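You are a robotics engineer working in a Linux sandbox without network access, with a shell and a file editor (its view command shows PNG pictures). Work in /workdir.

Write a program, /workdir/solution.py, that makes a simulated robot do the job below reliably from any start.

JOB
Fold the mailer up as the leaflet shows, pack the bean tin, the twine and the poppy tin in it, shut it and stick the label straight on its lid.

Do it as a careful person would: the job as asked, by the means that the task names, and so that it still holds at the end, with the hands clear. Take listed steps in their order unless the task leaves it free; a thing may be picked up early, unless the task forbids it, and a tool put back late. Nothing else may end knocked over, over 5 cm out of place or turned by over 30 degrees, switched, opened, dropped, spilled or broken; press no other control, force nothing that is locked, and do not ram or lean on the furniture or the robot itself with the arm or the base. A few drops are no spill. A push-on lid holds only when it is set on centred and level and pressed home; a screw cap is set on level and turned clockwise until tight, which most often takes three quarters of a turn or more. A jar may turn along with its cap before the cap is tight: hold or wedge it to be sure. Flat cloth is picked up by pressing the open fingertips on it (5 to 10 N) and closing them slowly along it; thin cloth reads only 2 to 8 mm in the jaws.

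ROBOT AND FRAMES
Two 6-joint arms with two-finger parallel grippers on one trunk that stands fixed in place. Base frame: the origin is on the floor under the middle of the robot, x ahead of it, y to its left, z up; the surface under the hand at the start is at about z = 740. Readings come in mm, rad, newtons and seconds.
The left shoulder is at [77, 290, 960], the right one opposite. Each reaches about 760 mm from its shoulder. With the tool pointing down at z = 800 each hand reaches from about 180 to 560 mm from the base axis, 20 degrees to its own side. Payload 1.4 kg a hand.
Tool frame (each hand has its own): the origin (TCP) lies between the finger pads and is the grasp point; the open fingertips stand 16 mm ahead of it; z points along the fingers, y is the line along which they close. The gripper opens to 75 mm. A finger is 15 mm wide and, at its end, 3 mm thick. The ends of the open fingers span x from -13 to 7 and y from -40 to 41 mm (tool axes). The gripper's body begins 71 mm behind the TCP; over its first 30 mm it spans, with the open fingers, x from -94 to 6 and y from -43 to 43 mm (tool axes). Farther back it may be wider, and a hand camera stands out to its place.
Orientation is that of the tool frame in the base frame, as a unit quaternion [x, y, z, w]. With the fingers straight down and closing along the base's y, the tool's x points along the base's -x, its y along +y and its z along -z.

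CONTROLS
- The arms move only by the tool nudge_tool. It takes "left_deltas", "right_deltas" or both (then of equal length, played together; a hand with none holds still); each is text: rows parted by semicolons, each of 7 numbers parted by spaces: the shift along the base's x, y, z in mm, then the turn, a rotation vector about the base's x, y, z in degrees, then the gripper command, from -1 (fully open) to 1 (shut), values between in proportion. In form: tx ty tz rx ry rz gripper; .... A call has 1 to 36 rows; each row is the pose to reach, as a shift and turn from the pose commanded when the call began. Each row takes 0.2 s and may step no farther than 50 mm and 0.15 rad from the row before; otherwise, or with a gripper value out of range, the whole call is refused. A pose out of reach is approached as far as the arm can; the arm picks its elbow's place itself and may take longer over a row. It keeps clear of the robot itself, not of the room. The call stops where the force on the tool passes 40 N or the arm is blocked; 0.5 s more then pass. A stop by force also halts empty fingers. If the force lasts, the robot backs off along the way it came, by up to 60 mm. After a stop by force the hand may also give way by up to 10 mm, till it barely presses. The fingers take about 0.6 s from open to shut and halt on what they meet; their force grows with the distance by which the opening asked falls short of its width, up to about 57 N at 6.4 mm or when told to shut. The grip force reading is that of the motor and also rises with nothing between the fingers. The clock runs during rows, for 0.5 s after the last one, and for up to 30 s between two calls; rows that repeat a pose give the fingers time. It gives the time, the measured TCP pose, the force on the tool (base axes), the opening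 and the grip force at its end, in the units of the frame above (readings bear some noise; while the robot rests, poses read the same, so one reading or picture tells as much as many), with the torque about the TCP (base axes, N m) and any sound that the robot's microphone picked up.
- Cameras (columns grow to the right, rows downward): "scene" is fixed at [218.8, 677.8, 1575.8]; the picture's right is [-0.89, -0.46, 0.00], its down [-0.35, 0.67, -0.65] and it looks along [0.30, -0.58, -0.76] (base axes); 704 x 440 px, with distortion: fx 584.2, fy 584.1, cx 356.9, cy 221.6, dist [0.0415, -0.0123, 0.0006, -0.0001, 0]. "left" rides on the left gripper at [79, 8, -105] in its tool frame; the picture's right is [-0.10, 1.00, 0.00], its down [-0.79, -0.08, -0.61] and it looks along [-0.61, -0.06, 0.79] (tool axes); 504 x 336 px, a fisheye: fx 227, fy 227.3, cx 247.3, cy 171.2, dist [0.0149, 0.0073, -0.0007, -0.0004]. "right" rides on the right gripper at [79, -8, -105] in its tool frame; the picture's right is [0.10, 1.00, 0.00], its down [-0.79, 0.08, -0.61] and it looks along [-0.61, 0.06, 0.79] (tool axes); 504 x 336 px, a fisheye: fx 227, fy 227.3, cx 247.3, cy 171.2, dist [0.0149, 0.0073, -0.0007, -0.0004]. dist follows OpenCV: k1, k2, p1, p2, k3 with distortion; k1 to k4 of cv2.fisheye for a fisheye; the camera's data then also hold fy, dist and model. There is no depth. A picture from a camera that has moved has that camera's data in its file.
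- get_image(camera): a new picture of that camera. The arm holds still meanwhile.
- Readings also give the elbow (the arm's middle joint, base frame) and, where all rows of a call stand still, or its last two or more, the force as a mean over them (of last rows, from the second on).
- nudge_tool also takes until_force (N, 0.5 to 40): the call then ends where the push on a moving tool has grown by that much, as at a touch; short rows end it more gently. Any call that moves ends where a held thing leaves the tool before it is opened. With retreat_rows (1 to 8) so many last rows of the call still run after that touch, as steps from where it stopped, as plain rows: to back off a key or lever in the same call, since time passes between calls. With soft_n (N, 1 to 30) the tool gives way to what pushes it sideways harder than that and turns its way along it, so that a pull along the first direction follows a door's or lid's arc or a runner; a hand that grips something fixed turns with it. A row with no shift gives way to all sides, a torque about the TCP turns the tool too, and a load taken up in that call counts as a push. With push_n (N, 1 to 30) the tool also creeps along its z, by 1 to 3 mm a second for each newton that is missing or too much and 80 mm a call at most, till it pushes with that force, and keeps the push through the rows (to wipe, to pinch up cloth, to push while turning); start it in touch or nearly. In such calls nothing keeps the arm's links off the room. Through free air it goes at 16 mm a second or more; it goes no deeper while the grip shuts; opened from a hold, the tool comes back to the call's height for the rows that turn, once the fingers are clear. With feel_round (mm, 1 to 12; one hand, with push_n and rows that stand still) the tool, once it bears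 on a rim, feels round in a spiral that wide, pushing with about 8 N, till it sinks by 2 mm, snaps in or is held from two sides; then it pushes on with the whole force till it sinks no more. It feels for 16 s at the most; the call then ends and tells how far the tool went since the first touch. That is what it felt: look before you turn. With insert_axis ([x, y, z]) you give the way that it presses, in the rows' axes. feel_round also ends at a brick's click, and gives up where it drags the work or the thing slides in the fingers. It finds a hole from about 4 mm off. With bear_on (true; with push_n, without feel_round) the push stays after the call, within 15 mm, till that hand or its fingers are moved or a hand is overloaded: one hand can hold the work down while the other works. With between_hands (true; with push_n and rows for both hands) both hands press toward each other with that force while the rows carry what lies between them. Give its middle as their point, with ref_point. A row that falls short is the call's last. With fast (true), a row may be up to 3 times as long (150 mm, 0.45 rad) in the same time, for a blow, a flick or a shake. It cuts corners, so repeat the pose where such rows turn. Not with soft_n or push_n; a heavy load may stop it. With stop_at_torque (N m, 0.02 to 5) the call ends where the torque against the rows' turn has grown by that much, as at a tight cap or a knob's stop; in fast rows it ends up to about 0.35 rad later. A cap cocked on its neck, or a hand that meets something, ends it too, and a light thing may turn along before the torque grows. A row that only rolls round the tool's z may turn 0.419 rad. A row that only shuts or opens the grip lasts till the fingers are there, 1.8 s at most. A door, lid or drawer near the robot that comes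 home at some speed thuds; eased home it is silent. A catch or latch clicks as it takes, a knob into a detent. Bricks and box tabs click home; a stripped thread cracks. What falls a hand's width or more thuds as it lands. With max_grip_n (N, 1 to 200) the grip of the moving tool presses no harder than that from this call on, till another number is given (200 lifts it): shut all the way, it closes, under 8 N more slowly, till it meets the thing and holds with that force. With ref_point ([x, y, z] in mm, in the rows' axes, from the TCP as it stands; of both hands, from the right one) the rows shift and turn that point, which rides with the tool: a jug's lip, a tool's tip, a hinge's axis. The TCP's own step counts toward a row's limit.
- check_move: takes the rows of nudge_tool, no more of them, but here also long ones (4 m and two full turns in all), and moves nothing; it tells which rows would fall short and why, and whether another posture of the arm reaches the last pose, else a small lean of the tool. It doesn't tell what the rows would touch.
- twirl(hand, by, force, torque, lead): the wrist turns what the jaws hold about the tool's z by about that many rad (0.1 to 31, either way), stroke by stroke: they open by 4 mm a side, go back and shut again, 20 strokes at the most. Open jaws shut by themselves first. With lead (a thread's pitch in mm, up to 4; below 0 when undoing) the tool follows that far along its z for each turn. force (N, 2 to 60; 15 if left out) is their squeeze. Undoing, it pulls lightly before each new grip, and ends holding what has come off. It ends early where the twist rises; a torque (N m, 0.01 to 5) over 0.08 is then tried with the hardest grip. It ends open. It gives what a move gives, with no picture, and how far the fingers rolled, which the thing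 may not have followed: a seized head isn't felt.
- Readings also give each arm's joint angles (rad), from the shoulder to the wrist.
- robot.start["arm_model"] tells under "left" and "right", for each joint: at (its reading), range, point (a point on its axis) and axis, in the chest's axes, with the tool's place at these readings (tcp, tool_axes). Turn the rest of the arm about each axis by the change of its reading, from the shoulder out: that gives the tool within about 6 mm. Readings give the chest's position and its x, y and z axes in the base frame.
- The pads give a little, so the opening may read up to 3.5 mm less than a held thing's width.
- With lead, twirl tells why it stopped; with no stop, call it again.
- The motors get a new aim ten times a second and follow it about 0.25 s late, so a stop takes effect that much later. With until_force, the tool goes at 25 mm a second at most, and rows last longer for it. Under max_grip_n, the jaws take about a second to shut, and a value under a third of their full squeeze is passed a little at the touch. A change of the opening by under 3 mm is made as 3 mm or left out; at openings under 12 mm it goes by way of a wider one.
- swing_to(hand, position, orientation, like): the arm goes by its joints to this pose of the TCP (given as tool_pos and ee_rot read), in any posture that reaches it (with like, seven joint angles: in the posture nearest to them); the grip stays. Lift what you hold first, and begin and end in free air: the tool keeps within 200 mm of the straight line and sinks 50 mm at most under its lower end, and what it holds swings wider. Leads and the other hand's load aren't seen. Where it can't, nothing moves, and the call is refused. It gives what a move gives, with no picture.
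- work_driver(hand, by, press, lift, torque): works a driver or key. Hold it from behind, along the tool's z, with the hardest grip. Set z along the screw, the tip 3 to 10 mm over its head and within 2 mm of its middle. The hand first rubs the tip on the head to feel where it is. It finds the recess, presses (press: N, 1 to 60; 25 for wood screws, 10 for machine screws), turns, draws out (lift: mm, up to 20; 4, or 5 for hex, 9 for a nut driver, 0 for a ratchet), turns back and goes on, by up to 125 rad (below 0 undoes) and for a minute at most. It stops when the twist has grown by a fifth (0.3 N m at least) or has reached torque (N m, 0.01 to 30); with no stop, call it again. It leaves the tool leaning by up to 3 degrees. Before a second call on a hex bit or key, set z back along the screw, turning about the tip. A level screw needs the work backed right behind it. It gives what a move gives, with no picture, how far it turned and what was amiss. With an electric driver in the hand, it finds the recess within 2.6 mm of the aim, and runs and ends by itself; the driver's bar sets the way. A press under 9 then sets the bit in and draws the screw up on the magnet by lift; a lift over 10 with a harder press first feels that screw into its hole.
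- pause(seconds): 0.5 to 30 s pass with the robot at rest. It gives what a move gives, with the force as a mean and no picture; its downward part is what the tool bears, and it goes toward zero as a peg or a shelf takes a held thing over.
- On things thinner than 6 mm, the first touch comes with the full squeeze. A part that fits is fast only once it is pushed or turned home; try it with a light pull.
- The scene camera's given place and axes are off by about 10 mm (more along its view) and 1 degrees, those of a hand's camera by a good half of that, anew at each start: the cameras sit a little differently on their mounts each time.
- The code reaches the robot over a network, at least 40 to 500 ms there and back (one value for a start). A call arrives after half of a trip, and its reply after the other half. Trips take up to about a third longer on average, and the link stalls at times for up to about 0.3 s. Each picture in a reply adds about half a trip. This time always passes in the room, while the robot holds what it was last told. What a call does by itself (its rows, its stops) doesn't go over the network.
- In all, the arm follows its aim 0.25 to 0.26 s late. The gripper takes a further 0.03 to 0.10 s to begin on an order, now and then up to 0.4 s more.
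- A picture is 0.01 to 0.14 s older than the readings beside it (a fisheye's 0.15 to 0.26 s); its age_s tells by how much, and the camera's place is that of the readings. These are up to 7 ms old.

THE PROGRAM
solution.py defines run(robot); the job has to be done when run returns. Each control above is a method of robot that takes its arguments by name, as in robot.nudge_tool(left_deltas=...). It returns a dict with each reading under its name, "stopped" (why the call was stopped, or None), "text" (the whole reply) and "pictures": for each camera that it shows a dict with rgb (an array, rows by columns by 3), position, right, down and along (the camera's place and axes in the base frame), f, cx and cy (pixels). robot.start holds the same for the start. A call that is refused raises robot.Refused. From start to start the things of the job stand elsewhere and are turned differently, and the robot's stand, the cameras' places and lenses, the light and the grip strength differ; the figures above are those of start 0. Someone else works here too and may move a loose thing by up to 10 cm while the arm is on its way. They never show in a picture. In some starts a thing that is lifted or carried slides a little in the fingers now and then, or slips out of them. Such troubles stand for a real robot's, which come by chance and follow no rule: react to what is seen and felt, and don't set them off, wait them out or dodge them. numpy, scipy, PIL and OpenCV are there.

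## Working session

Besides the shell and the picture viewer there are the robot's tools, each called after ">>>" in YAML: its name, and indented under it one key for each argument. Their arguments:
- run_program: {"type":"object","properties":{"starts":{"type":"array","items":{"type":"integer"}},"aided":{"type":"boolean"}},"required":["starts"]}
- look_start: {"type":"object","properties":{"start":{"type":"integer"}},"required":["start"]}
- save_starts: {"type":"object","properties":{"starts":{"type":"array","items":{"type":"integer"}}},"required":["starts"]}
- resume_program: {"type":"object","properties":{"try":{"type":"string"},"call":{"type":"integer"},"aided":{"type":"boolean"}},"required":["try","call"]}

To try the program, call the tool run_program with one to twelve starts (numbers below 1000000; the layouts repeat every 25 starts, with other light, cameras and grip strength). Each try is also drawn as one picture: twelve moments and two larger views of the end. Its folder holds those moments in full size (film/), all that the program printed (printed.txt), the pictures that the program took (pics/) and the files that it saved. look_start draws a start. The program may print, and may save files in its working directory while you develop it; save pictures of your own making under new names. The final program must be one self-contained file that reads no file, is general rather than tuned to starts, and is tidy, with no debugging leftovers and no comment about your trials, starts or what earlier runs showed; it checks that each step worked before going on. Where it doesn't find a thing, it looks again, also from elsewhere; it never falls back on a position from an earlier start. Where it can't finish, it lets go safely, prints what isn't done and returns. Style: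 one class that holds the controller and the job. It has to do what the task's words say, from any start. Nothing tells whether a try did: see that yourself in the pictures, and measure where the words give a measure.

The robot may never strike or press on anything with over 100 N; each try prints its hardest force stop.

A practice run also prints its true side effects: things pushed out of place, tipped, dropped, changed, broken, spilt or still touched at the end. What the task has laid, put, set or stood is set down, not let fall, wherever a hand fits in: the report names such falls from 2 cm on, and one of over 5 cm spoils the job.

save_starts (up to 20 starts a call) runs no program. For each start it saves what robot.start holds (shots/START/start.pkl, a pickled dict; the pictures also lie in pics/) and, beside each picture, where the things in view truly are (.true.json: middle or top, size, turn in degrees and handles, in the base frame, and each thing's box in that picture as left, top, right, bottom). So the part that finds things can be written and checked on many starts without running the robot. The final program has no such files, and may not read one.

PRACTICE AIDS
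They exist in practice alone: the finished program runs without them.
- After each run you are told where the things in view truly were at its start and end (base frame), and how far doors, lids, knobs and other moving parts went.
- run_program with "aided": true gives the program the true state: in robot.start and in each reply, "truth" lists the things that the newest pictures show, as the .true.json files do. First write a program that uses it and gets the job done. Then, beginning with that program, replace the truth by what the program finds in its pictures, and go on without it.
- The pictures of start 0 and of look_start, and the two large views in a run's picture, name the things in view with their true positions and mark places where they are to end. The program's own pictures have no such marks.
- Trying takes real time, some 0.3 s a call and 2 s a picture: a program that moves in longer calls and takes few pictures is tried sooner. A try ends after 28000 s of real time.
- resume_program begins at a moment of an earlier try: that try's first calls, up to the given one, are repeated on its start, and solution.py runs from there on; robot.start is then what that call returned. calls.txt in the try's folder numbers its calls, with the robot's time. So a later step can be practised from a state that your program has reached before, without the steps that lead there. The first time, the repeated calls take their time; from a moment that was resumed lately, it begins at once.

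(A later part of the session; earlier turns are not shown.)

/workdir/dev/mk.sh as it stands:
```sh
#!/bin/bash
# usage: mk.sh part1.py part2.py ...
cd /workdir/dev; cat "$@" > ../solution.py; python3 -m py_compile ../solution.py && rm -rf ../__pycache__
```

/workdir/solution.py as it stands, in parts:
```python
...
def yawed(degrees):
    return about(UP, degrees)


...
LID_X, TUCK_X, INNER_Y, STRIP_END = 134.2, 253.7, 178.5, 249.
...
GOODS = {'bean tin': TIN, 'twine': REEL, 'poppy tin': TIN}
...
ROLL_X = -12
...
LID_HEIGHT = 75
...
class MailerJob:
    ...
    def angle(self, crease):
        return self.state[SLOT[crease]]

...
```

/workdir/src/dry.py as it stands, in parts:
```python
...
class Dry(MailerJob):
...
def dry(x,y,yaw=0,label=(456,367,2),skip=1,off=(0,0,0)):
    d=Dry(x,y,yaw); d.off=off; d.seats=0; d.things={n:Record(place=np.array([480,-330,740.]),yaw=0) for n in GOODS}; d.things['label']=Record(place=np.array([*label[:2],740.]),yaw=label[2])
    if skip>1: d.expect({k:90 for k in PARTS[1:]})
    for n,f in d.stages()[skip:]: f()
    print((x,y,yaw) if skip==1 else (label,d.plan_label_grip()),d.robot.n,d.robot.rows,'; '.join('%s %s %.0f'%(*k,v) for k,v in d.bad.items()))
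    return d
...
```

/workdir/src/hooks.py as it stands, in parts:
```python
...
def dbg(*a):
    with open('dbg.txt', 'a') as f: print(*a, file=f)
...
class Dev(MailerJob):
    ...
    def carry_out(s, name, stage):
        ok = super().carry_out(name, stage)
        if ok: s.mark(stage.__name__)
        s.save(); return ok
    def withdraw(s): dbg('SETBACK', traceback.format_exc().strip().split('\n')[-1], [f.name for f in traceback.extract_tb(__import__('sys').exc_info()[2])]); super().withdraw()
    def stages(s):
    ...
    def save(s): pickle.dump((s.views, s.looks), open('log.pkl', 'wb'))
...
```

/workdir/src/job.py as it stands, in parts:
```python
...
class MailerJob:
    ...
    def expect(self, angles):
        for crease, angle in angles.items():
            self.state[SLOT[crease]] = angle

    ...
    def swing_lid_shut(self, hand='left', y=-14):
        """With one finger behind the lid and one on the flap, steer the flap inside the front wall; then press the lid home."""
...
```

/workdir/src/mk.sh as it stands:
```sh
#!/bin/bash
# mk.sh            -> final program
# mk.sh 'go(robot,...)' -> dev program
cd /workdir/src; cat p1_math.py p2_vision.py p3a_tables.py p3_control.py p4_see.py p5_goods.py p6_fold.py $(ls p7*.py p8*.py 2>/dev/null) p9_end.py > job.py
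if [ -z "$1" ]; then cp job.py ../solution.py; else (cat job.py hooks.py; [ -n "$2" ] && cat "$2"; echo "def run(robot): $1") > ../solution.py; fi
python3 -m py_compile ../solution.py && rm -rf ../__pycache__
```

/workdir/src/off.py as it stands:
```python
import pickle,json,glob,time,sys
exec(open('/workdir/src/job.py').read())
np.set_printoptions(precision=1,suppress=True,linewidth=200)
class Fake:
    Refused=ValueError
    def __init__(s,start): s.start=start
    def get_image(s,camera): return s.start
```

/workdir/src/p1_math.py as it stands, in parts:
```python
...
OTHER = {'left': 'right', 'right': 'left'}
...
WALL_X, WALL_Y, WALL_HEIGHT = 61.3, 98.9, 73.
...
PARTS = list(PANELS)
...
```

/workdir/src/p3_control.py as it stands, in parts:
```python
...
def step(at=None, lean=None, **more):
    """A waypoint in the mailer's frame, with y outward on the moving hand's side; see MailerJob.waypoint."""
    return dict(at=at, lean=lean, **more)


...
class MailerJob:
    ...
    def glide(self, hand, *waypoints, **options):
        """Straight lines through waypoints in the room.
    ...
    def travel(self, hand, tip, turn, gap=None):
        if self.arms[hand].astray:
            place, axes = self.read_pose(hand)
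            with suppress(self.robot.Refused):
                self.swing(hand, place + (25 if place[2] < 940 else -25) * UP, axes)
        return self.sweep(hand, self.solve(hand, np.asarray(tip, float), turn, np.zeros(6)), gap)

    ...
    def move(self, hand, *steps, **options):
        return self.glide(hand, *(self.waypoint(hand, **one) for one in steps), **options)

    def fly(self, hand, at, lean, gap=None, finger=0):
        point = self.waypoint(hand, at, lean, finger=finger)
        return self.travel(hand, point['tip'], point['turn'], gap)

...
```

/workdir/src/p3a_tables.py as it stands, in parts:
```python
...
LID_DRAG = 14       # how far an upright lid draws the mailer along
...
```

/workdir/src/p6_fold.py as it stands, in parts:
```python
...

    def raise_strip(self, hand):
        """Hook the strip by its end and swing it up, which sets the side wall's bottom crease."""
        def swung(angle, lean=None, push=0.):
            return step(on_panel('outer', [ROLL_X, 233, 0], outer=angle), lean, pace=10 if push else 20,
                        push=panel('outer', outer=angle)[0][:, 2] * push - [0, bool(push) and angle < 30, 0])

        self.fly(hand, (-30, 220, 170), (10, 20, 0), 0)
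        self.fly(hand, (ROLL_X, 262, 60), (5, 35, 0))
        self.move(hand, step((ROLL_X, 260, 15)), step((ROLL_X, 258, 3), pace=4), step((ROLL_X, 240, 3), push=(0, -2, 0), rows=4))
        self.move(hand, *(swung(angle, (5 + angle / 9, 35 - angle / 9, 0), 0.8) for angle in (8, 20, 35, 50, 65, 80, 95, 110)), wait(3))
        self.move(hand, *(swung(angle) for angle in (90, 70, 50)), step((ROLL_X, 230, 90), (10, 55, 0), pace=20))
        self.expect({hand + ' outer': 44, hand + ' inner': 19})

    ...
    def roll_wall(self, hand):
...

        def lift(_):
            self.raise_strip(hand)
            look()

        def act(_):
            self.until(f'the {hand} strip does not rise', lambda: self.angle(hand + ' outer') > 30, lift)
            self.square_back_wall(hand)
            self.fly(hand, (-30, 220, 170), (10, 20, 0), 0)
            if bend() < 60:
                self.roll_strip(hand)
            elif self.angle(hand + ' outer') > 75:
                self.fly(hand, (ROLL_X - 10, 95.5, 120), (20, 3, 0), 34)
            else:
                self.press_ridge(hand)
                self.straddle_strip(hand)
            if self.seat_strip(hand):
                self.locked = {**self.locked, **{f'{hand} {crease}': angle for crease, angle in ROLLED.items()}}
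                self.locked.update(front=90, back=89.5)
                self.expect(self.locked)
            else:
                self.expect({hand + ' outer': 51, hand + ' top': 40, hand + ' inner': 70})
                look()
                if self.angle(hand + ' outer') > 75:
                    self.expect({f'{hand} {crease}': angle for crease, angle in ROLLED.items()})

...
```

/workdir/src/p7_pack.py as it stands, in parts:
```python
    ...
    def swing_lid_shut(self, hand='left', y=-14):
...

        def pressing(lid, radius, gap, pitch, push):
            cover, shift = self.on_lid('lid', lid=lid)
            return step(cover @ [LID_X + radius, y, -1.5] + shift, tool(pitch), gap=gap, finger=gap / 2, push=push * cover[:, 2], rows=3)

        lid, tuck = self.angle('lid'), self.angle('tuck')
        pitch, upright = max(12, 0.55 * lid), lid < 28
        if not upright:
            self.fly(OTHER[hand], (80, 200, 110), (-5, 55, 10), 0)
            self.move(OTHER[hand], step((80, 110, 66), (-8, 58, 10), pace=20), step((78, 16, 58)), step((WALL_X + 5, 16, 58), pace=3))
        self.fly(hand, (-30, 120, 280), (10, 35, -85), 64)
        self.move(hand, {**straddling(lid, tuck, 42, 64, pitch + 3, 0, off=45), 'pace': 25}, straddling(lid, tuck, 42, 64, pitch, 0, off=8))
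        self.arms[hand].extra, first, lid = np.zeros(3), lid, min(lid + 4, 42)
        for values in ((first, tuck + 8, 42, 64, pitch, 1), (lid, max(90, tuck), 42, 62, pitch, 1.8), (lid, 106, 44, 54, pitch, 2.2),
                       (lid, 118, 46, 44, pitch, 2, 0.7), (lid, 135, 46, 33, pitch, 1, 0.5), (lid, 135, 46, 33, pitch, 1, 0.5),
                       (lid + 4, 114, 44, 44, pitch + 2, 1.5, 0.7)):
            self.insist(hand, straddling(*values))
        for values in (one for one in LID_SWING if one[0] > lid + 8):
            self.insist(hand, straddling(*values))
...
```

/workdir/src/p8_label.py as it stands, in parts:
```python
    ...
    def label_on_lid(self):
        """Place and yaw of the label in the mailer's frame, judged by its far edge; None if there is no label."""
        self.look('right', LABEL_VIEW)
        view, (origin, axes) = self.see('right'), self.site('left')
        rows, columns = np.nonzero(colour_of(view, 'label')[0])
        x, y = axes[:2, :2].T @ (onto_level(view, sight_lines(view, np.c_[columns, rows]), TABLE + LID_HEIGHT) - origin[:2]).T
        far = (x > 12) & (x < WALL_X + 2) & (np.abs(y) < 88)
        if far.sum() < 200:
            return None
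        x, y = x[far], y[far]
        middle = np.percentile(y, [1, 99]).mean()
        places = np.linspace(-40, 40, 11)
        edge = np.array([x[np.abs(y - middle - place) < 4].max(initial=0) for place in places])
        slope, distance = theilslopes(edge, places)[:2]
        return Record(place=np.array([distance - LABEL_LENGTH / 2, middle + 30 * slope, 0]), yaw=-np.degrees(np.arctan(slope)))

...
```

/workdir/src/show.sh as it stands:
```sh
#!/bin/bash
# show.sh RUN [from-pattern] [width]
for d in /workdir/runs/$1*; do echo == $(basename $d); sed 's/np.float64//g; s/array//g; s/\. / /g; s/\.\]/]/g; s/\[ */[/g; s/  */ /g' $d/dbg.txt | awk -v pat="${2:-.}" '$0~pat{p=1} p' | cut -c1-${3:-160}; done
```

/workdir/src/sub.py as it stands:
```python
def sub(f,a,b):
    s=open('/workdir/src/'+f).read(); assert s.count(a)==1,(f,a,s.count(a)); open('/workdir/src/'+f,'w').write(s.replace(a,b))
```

```bash
cd /workdir/src; python3 dry.py 2>&1 | cut -c1-330; python3 - <<'E'
src=open('/workdir/src/dry.py').read().split("if __name__")[0]; exec(src)
for x,y in ((372,-30),(400,-35),(360,-20)):
    d=Dry(x,y); d.expect({k:90 for k in PARTS[1:]}); d.expect({'lid':55,'tuck':70}); d.swing_lid_shut(); print(x,y,d.bad)
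E
```

```text
(361, -40, 0) 335 3481 fold_front_wall r trunk 0; swing_lid_shut l span 0
(380, 0, 0) 335 3484 prise r tilt 1; swing_lid_shut l span 0
(380, -60, 3) 335 3481 swing_lid_shut l span 0
(400, -30, 3) 335 3486 prise r tilt 3; prise r j4 0; prise r span 0; rise l tilt 1; reach_behind_lid r span 0; reach_behind_lid r tilt 1; fold_back_wall r span 0; swing_lid_shut l span 0
((602, 398, -27), (1, 90, 62)) 39 555 
((456, 309, 31), (1, -90, 62)) 34 470 
((385, 418, -32), (1, 90, 62)) 39 553 
((370, 376, 35), (-1, -90, 62)) 34 475 
((303, 336, -33), (1, 90, 54)) 39 551 peel_label l trunk 5
((300, 300, 0), (-1, -90, 30)) 34 473 peel_label l trunk 16
((300, 460, 35), (-1, -90, 38)) 34 473 
((300, 460, -35), (1, 90, 54)) 39 554 peel_label l trunk 5
((300, 300, 35), (-1, -90, 54)) 34 470 peel_label l trunk 5
((600, 460, -36), (1, 90, 62)) 39 555 approach_label l span 0
((330, 330, -10), (1, 90, 46)) 39 553 peel_label l trunk 3
372 -30 {('swing_lid_shut', 'r tilt'): np.float64(2.9999999999999933)}
400 -35 {('swing_lid_shut', 'r j4'): 0, ('swing_lid_shut', 'r tilt'): np.float64(8.999999999999975)}
360 -20 {('swing_lid_shut', 'r j4'): 0}
```

```bash
cd /workdir/src; python3 - <<'E'
from sub import sub
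sub('p7_pack.py','''            self.fly(OTHER[hand], (80, 200, 110), (-5, 55, 10), 0)
            self.move(OTHER[hand], step((80, 110, 66), (-8, 58, 10), pace=20), step((78, 16, 58)), step((WALL_X + 5, 16, 58), pace=3))
''','''            self.fly(OTHER[hand], (80, 200, 110), (0, 55, 0), 0)
            self.move(OTHER[hand], step((84, 110, 66), (-3, 56, 0), pace=20), step((84, 16, 58)), step((WALL_X + 9, 16, 58), pace=3))
''')
E
./mk.sh "go(robot,'094_start5/655|094_start6/582',first='shut',final='shut',limit=900)"
```

```text
(no output)
```

>>> resume_program:
  try: "094_start5"
  call: 655
  aided: true

```text
start 5: the program ran to its end; ended at 1617 s after 32 calls; force stops 0; side effects: none; picture: runs/095_start5/film.png
truly, at the start (base frame, mm): mailer middle [338.0, 90.0, 741.0], turned -72.0 degrees; bean tin middle [409.0, -267.0, 748.0], turned -84.0 degrees; mailer inside top [342.0, 91.0, 743.0], turned -72.0 degrees; twine middle [505.0, -284.0, 749.0], turned -120.0 degrees; poppy tin middle [306.0, -339.0, 748.0], turned 155.0 degrees; label middle [563.0, 354.0, 815.0], turned -117.0 degrees; mailer right inner wall middle [404.0, -114.0, 741.0], turned to 0.0 degrees (shut 90.0, open 0.0); mailer front wall middle [245.0, 59.0, 741.0], turned to 0.0 degrees (shut 90.0, open 0.0); mailer right wall top middle [392.0, -77.0, 741.0], turned to 0.0 degrees (shut 90.0, open 0.0); mailer left outer wall middle [296.0, 218.0, 741.0], turned to 0.0 degrees (shut 90.0, open 0.0); mailer back wall middle [431.0, 120.0, 741.0], turned to -0.0 degrees (shut 90.0, open 0.0); mailer left front ear middle [208.0, 176.0, 741.0], turned to -0.0 degrees (shut 90.0, open 0.0); mailer right outer wall middle [380.0, -39.0, 741.0], turned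 to 0.0 degrees (shut 90.0, open 0.0); mailer right front ear middle [284.0, -57.0, 741.0], turned to -0.0 degrees (shut 90.0, open 0.0); mailer left back ear middle [392.0, 236.0, 741.0], turned to 0.0 degrees (shut 90.0, open 0.0); mailer left wall top middle [284.0, 256.0, 741.0], turned to 0.0 degrees (shut 90.0, open 0.0)
truly, at the end (base frame, mm): label middle [563.0, 354.0, 815.0], turned -117.0 degrees; mailer right wall top middle [371.0, -125.0, 815.0], turned to 80.4 degrees (shut 90.0, open 0.0); mailer right outer wall middle [371.0, -128.0, 778.0], turned to 89.7 degrees (shut 90.0, open 0.0); mailer right inner wall middle [372.0, -121.0, 780.0], turned to 99.0 degrees (shut 90.0, open 0.0); mailer left wall top middle [384.0, 65.0, 815.0], turned to 80.3 degrees (shut 90.0, open 0.0); mailer left outer wall middle [384.0, 69.0, 778.0], turned to 89.7 degrees (shut 90.0, open 0.0); mailer left lid wing middle [384.0, 56.0, 785.0], turned to 93.4 degrees (shut 90.0, open 0.0); mailer left inner wall middle [383.0, 62.0, 780.0], turned to 99.0 degrees (shut 90.0, open 0.0); mailer lid middle [378.0, -30.0, 813.0], turned to 90.6 degrees (shut 90.0, open 0.0); mailer front wall middle [316.0, -26.0, 778.0], turned to 89.3 degrees (shut 90.0, open 0.0); label feeder middle [597.0, 338.0, 777.0], turned -117.0 degrees
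truly, parts that move: mailer right inner wall turns from 90 (shut) to 0 (open) degrees: 0 at the start, 0 to 114.9 on the way, 99 at the end; mailer front wall turns from 90 (shut) to 0 (open) degrees: 0 at the start, 0 to 129.6 on the way, 89.3 at the end; mailer right wall top turns from 90 (shut) to 0 (open) degrees: 0 at the start, -0.8 to 98.1 on the way, 80.4 at the end; mailer left outer wall turns from 90 (shut) to 0 (open) degrees: 0 at the start, -1.1 to 90.3 on the way, 89.7 at the end; mailer back wall turns from 90 (shut) to 0 (open) degrees: -0 at the start, -0 to 153.3 on the way, 91 at the end; mailer left front ear turns from 90 (shut) to 0 (open) degrees: -0 at the start, -0 to 157.2 on the way, 89.6 at the end; mailer right outer wall turns from 90 (shut) to 0 (open) degrees: 0 at the start, 0 to 90.4 on the way, 89.7 at the end; mailer right front ear turns from 90 (shut) to 0 (open) degrees: -0 at the start, -0 to 156.8 on the way, 89.6 at the end
```

```bash
cd /workdir/src; ./show.sh 095_start5 . 170
```

```text
== 095_start5
660 LOOK l 495 0.90 | off: | 
664 swing_lid_shut l [-51 -12 132] err [-2 2 -5] op 64 tuck=74
665 swing_lid_shut l [-43 -15 123] err [-1 -1 -4] op 64 tuck=87
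666 swing_lid_shut l [-26 -12 148] err [-2 2 -3] op 61 tuck=96 lid=41
667 swing_lid_shut l [-21 -12 134] err [-2 2 -6] op 54 tuck=110 lid=45
668 swing_lid_shut l [-19 -13 126] err [-3 1 -6] op 44 tuck=120 lid=47
669 swing_lid_shut l [-12 -15 125] err [-4 -1 -0] op 34 tuck=134 lid=49
671 swing_lid_shut l [-24 -15 129] err [-2 -1 1] op 44 tuck=111 x=373
672 swing_lid_shut l [-27 -14 110] err [-2 0 -6] op 44 tuck=113 lid=60
673 swing_lid_shut l [-30 -14 102] err [-1 0 -3] op 44 lid=65
674 swing_lid_shut l [-32 -14 95] err [0 0 -1] op 44 lid=69
675 swing_lid_shut l [-40 -12 82] err [-6 2 -8] op 44 tuck=98 lid=81
676 swing_lid_shut l [-51 -6 75] err [-6 8 -11] op 60 tuck=93 lid=86 x=370
677 swing_lid_shut l [-55 -5 74] err [1 9 -9] op 75 tuck=91 front=89 lid=89 y=-29
678 swing_lid_shut l [-55 -6 72] err [4 8 -4] op 75 tuck=88 lid=91
679 swing_lid_shut l [-54 -7 71] err [6 7 -2] op 75 F [4 1 13] 
680 swing_lid_shut l [-55 -6 69] err [6 8 -4] op 75 F [2 1 17] 
687 LOOK l 778 0.90 lid=88 tuck=92 | off: lid-3 tuck+3 | 
MARK shut call 687 real 88
END 687 real 88
```

```bash
cd /workdir/src; ./show.sh 094_start0 'MARK fold_ears' 150 | awk '/MARK roll_left/{exit} {print}'; for s in 1 4 5 6 9 10; do ./show.sh 094_start$s 'MARK fold_ears' 150 | grep raise_strip | head -3 | tr '\n' ';' | sed 's/raise_strip//g'; echo; done
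```

```text
== 094_start0
MARK fold_ears call 360 real 802
362 raise_strip r [-16 264 54] err [-4 2 -6] op 0 
364 raise_strip r [-10 51 124] err [2 -2 -2] op 0 Router=4
365 raise_strip r [-9 234 84] err [3 4 -6] op 0 
369 LOOK r 455 0.86 Router=5 Rinner=16 back=59 | off: Lbe+14 x-2 | 
372 raise_strip r [-13 233 6] err [-1 -7 3] op 0 
373 raise_strip r [-12 50 125] err [-0 -3 -1] op 0 Router=9
378 LOOK r 447 0.86 Router=11 Rinner=17 back=59 | off: Lbe+14 x-2 | 
382 raise_strip r [-9 49 126] err [3 -4 -0] op 0 Rinner=42 Rtop=9 Router=89
383 raise_strip r [-10 232 85] err [2 2 -5] op 0 Rinner=24 Rtop=1 Router=42
387 LOOK r 486 0.82 Router=40 Rinner=30 back=59 | off: Lbe+13 Rinner+6 x-2 | 
390 nudge r [43 62 219] err [6 0 5] op 0 front=92 lid=6 back=92 tilt=3
391 nudge r [185 149 213] err [5 -1 5] op 0 front=89 back=89 lid=1 tilt=0
395 LOOK r 417 0.79 back=86 lid=2 | off: Lbe+14 x-2 | 
400 roll_strip r [-12 88 30] err [-0 -8 2] op 26 Rinner=61 Router=89 Rbe=90
401 seat_strip r [-12 89 30] err [0 -6 -2] op 23 Rinner=65
402 seat_strip r [-12 92 32] err [-0 -4 -2] op 16 Rinner=100 y=7
404 seat_strip r [-17 94 26] err [-5 -2 -6] op 14 
405 seat_strip r [-16 104 28] err [-4 8 -6] op 13 Rinner=108 y=-4 yaw=-1
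406 seat_strip r [-16 107 25] err [-4 12 -6] op 9 F [-2 6 8] Rinner=104
 >> 407 ['heard: click, click']
407 seat_strip r [-16 108 25] err [-4 13 -6] op 10 F [-5 10 9] Rinner=100
408 seat_strip r [-18 100 27] err [-6 5 -4] op 30 
409 seat_strip r [-19 92 126] err [3 -4 6] op 30 
MARK roll_right_wall call 410 real 1048
416 LOOK l 666 0.89 front=90 | off: x-2 | Rtop=80
419 hold_front_wall r [-66 54 43] err [-4 -1 -5] op 3 x=375
424 LOOK l 379 0.82 front=90 | off: Lbe+10 x-2 y+3 | 
425 carry r [-48 113 42] err [-4 3 -1] op 2 x=386 y=-60
430 LOOK l 391 0.85 | off: Lbe+10 y+4 | 
434 raise_strip l [-12 53 125] err [-0 0 -2] op 0 Linner=37 Ltop=9 Louter=90
435 raise_strip l [-9 235 83] err [3 5 -7] op 0 Linner=20 Ltop=1 Louter=44
439 LOOK l 361 0.82 Louter=42 Linner=25 back=89 | off: Linner+5 Lbe+10 x-2 y+5 | 
444 roll_strip l [-10 86 32] err [2 -10 4] op 26 Louter=89 Linner=62 Ltop=98 Lbe=90
445 seat_strip l [-10 85 32] err [2 -11 0] op 22 Linner=65
446 seat_strip l [-10 92 34] err [2 -4 0] op 16 Linner=97 Ltop=75 y=-56
448 seat_strip l [-17 93 27] err [-5 -3 -5] op 15 Linner=99
449 seat_strip l [-15 104 28] err [-3 8 -6] op 13 Linner=110 Ltop=67 x=390 y=-45 tilt=3
450 seat_strip l [-15 106 25] err [-3 10 -6] op 9 F [-3 5 9] Linner=104 Ltop=76 tilt=0
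 >> 451 ['heard: click, click']
451 seat_strip l [-15 106 24] err [-3 11 -7] op 9 F [-4 8 8] Linner=100 Ltop=80
452 seat_strip l [-18 99 24] err [-6 3 -7] op 30 
455 carry r [-53 33 42] err [-0 -3 -1] op 2 x=395 y=-33
461 LOOK r 713 0.88 front=90 | off: | 
375  r [-10 51 127] err [2 -2 1] op 0 Rinner=44 Rtop=10 Router=87;376  r [-7 238 85] err [5 8 -5] op 0 Rinner=24 Rtop=1 Router=42;428  l [-11 51 126] err [1 -2 -0] op 0 Linner=38 Ltop=9 Louter=90;
373  r [-14 51 125] err [-2 -2 -1] op 0 Rinner=42 Rtop=9 Router=89;374  r [-12 232 85] err [0 2 -5] op 0 Rinner=24 Rtop=1 Router=42;424  l [-11 53 126] err [1 -1 0] op 0 Linner=37 Ltop=9 Louter=90;
441  r [-12 51 126] err [-0 -3 -0] op 0 Rinner=41 Rtop=9 Router=90;442  r [-11 234 88] err [1 4 -2] op 0 Rinner=24 Rtop=1 Router=44;492  l [-15 266 56] err [-3 4 -4] op 0 ;
393  r [-14 238 6] err [-2 -2 3] op 0 Rinner=24;394  r [-12 50 126] err [-0 -3 -0] op 0 Rinner=43 Rtop=9 Router=89;395  r [-10 235 88] err [2 5 -2] op 0 Rinner=24 Rtop=1 Router=42;
339  r [-12 51 126] err [-0 -3 0] op 0 Rinner=42 Rtop=9 Router=88;340  r [-8 235 84] err [4 5 -6] op 0 Rinner=24 Rtop=1 Router=42;392  l [-12 52 128] err [0 -1 2] op 0 Linner=38 Ltop=9 Louter=89;
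376  r [-19 263 53] err [-7 1 -7] op 0 back=60;378  r [-11 50 125] err [1 -3 -1] op 0 Rinner=43 Rtop=9 Router=89 Rbe=89;379  r [-10 235 83] err [2 5 -7] op 0 Rinner=24 Rtop=1 Router=42;
```

```bash
cd /workdir/src; python3 - <<'E'
from sub import sub
sub('p6_fold.py','''    def raise_strip(self, hand):''','''    def raise_strip(self, hand, hook):''')
sub('p6_fold.py','''[ROLL_X, 233, 0], outer=angle)''','''[ROLL_X, STRIP_END - hook, 0], outer=angle)''')
sub('p6_fold.py','''        self.move(hand, step((ROLL_X, 260, 15)), step((ROLL_X, 258, 3), pace=4), step((ROLL_X, 240, 3), push=(0, -2, 0), rows=4))
''','''        self.move(hand, step((ROLL_X, 260, 15)), step((ROLL_X, 258, 3), pace=4),
                  step((ROLL_X, 256 - hook, 3), push=(0, -2, 0), rows=4))
''')
sub('p6_fold.py','''        def lift(_):
            self.raise_strip(hand)''','''        def lift(attempt):
            self.raise_strip(hand, 16 + 4 * attempt)''')
sub('p6_fold.py','''self.angle(hand + ' outer') > 30, lift)''','''self.angle(hand + ' outer') > 30, lift, 4)''')
sub('p8_label.py','''TABLE + LID_HEIGHT) - origin[:2]).T''','''TABLE + LID_HEIGHT + 5) - origin[:2]).T''')
sub('hooks.py','''        s.save(); return ok
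    def withdraw''','''        if ok and stage.__name__ in ('pack', 'shut'):
            T = s.truth; m = T['mailer']; B = yawed(m['yaw'] + 90); dbg('GOODS', *[np.round(B.T @ (np.array(T[k]['centre']) - np.r_[m['centre'][:2], 740])) for k in GOODS])
        s.save(); return ok
    def withdraw''')
E
./mk.sh && python3 dry.py 2>&1 | head -2 | cut -c1-200; ./mk.sh "go(robot,until=$(( $(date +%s) + 8400 )))"; tail -3 ../solution.py
```

```text
(361, -40, 0) 335 3481 fold_front_wall r trunk 0; swing_lid_shut l span 0
(380, 0, 0) 335 3484 prise r tilt 1; swing_lid_shut l span 0
    except BaseException: dbg(traceback.format_exc()); print(traceback.format_exc()[-600:])
    dbg('END', d.robot.n, 'real %.0f' % (time.time() - T0)); d.save()
def run(robot): go(robot,until=1798590554)
```

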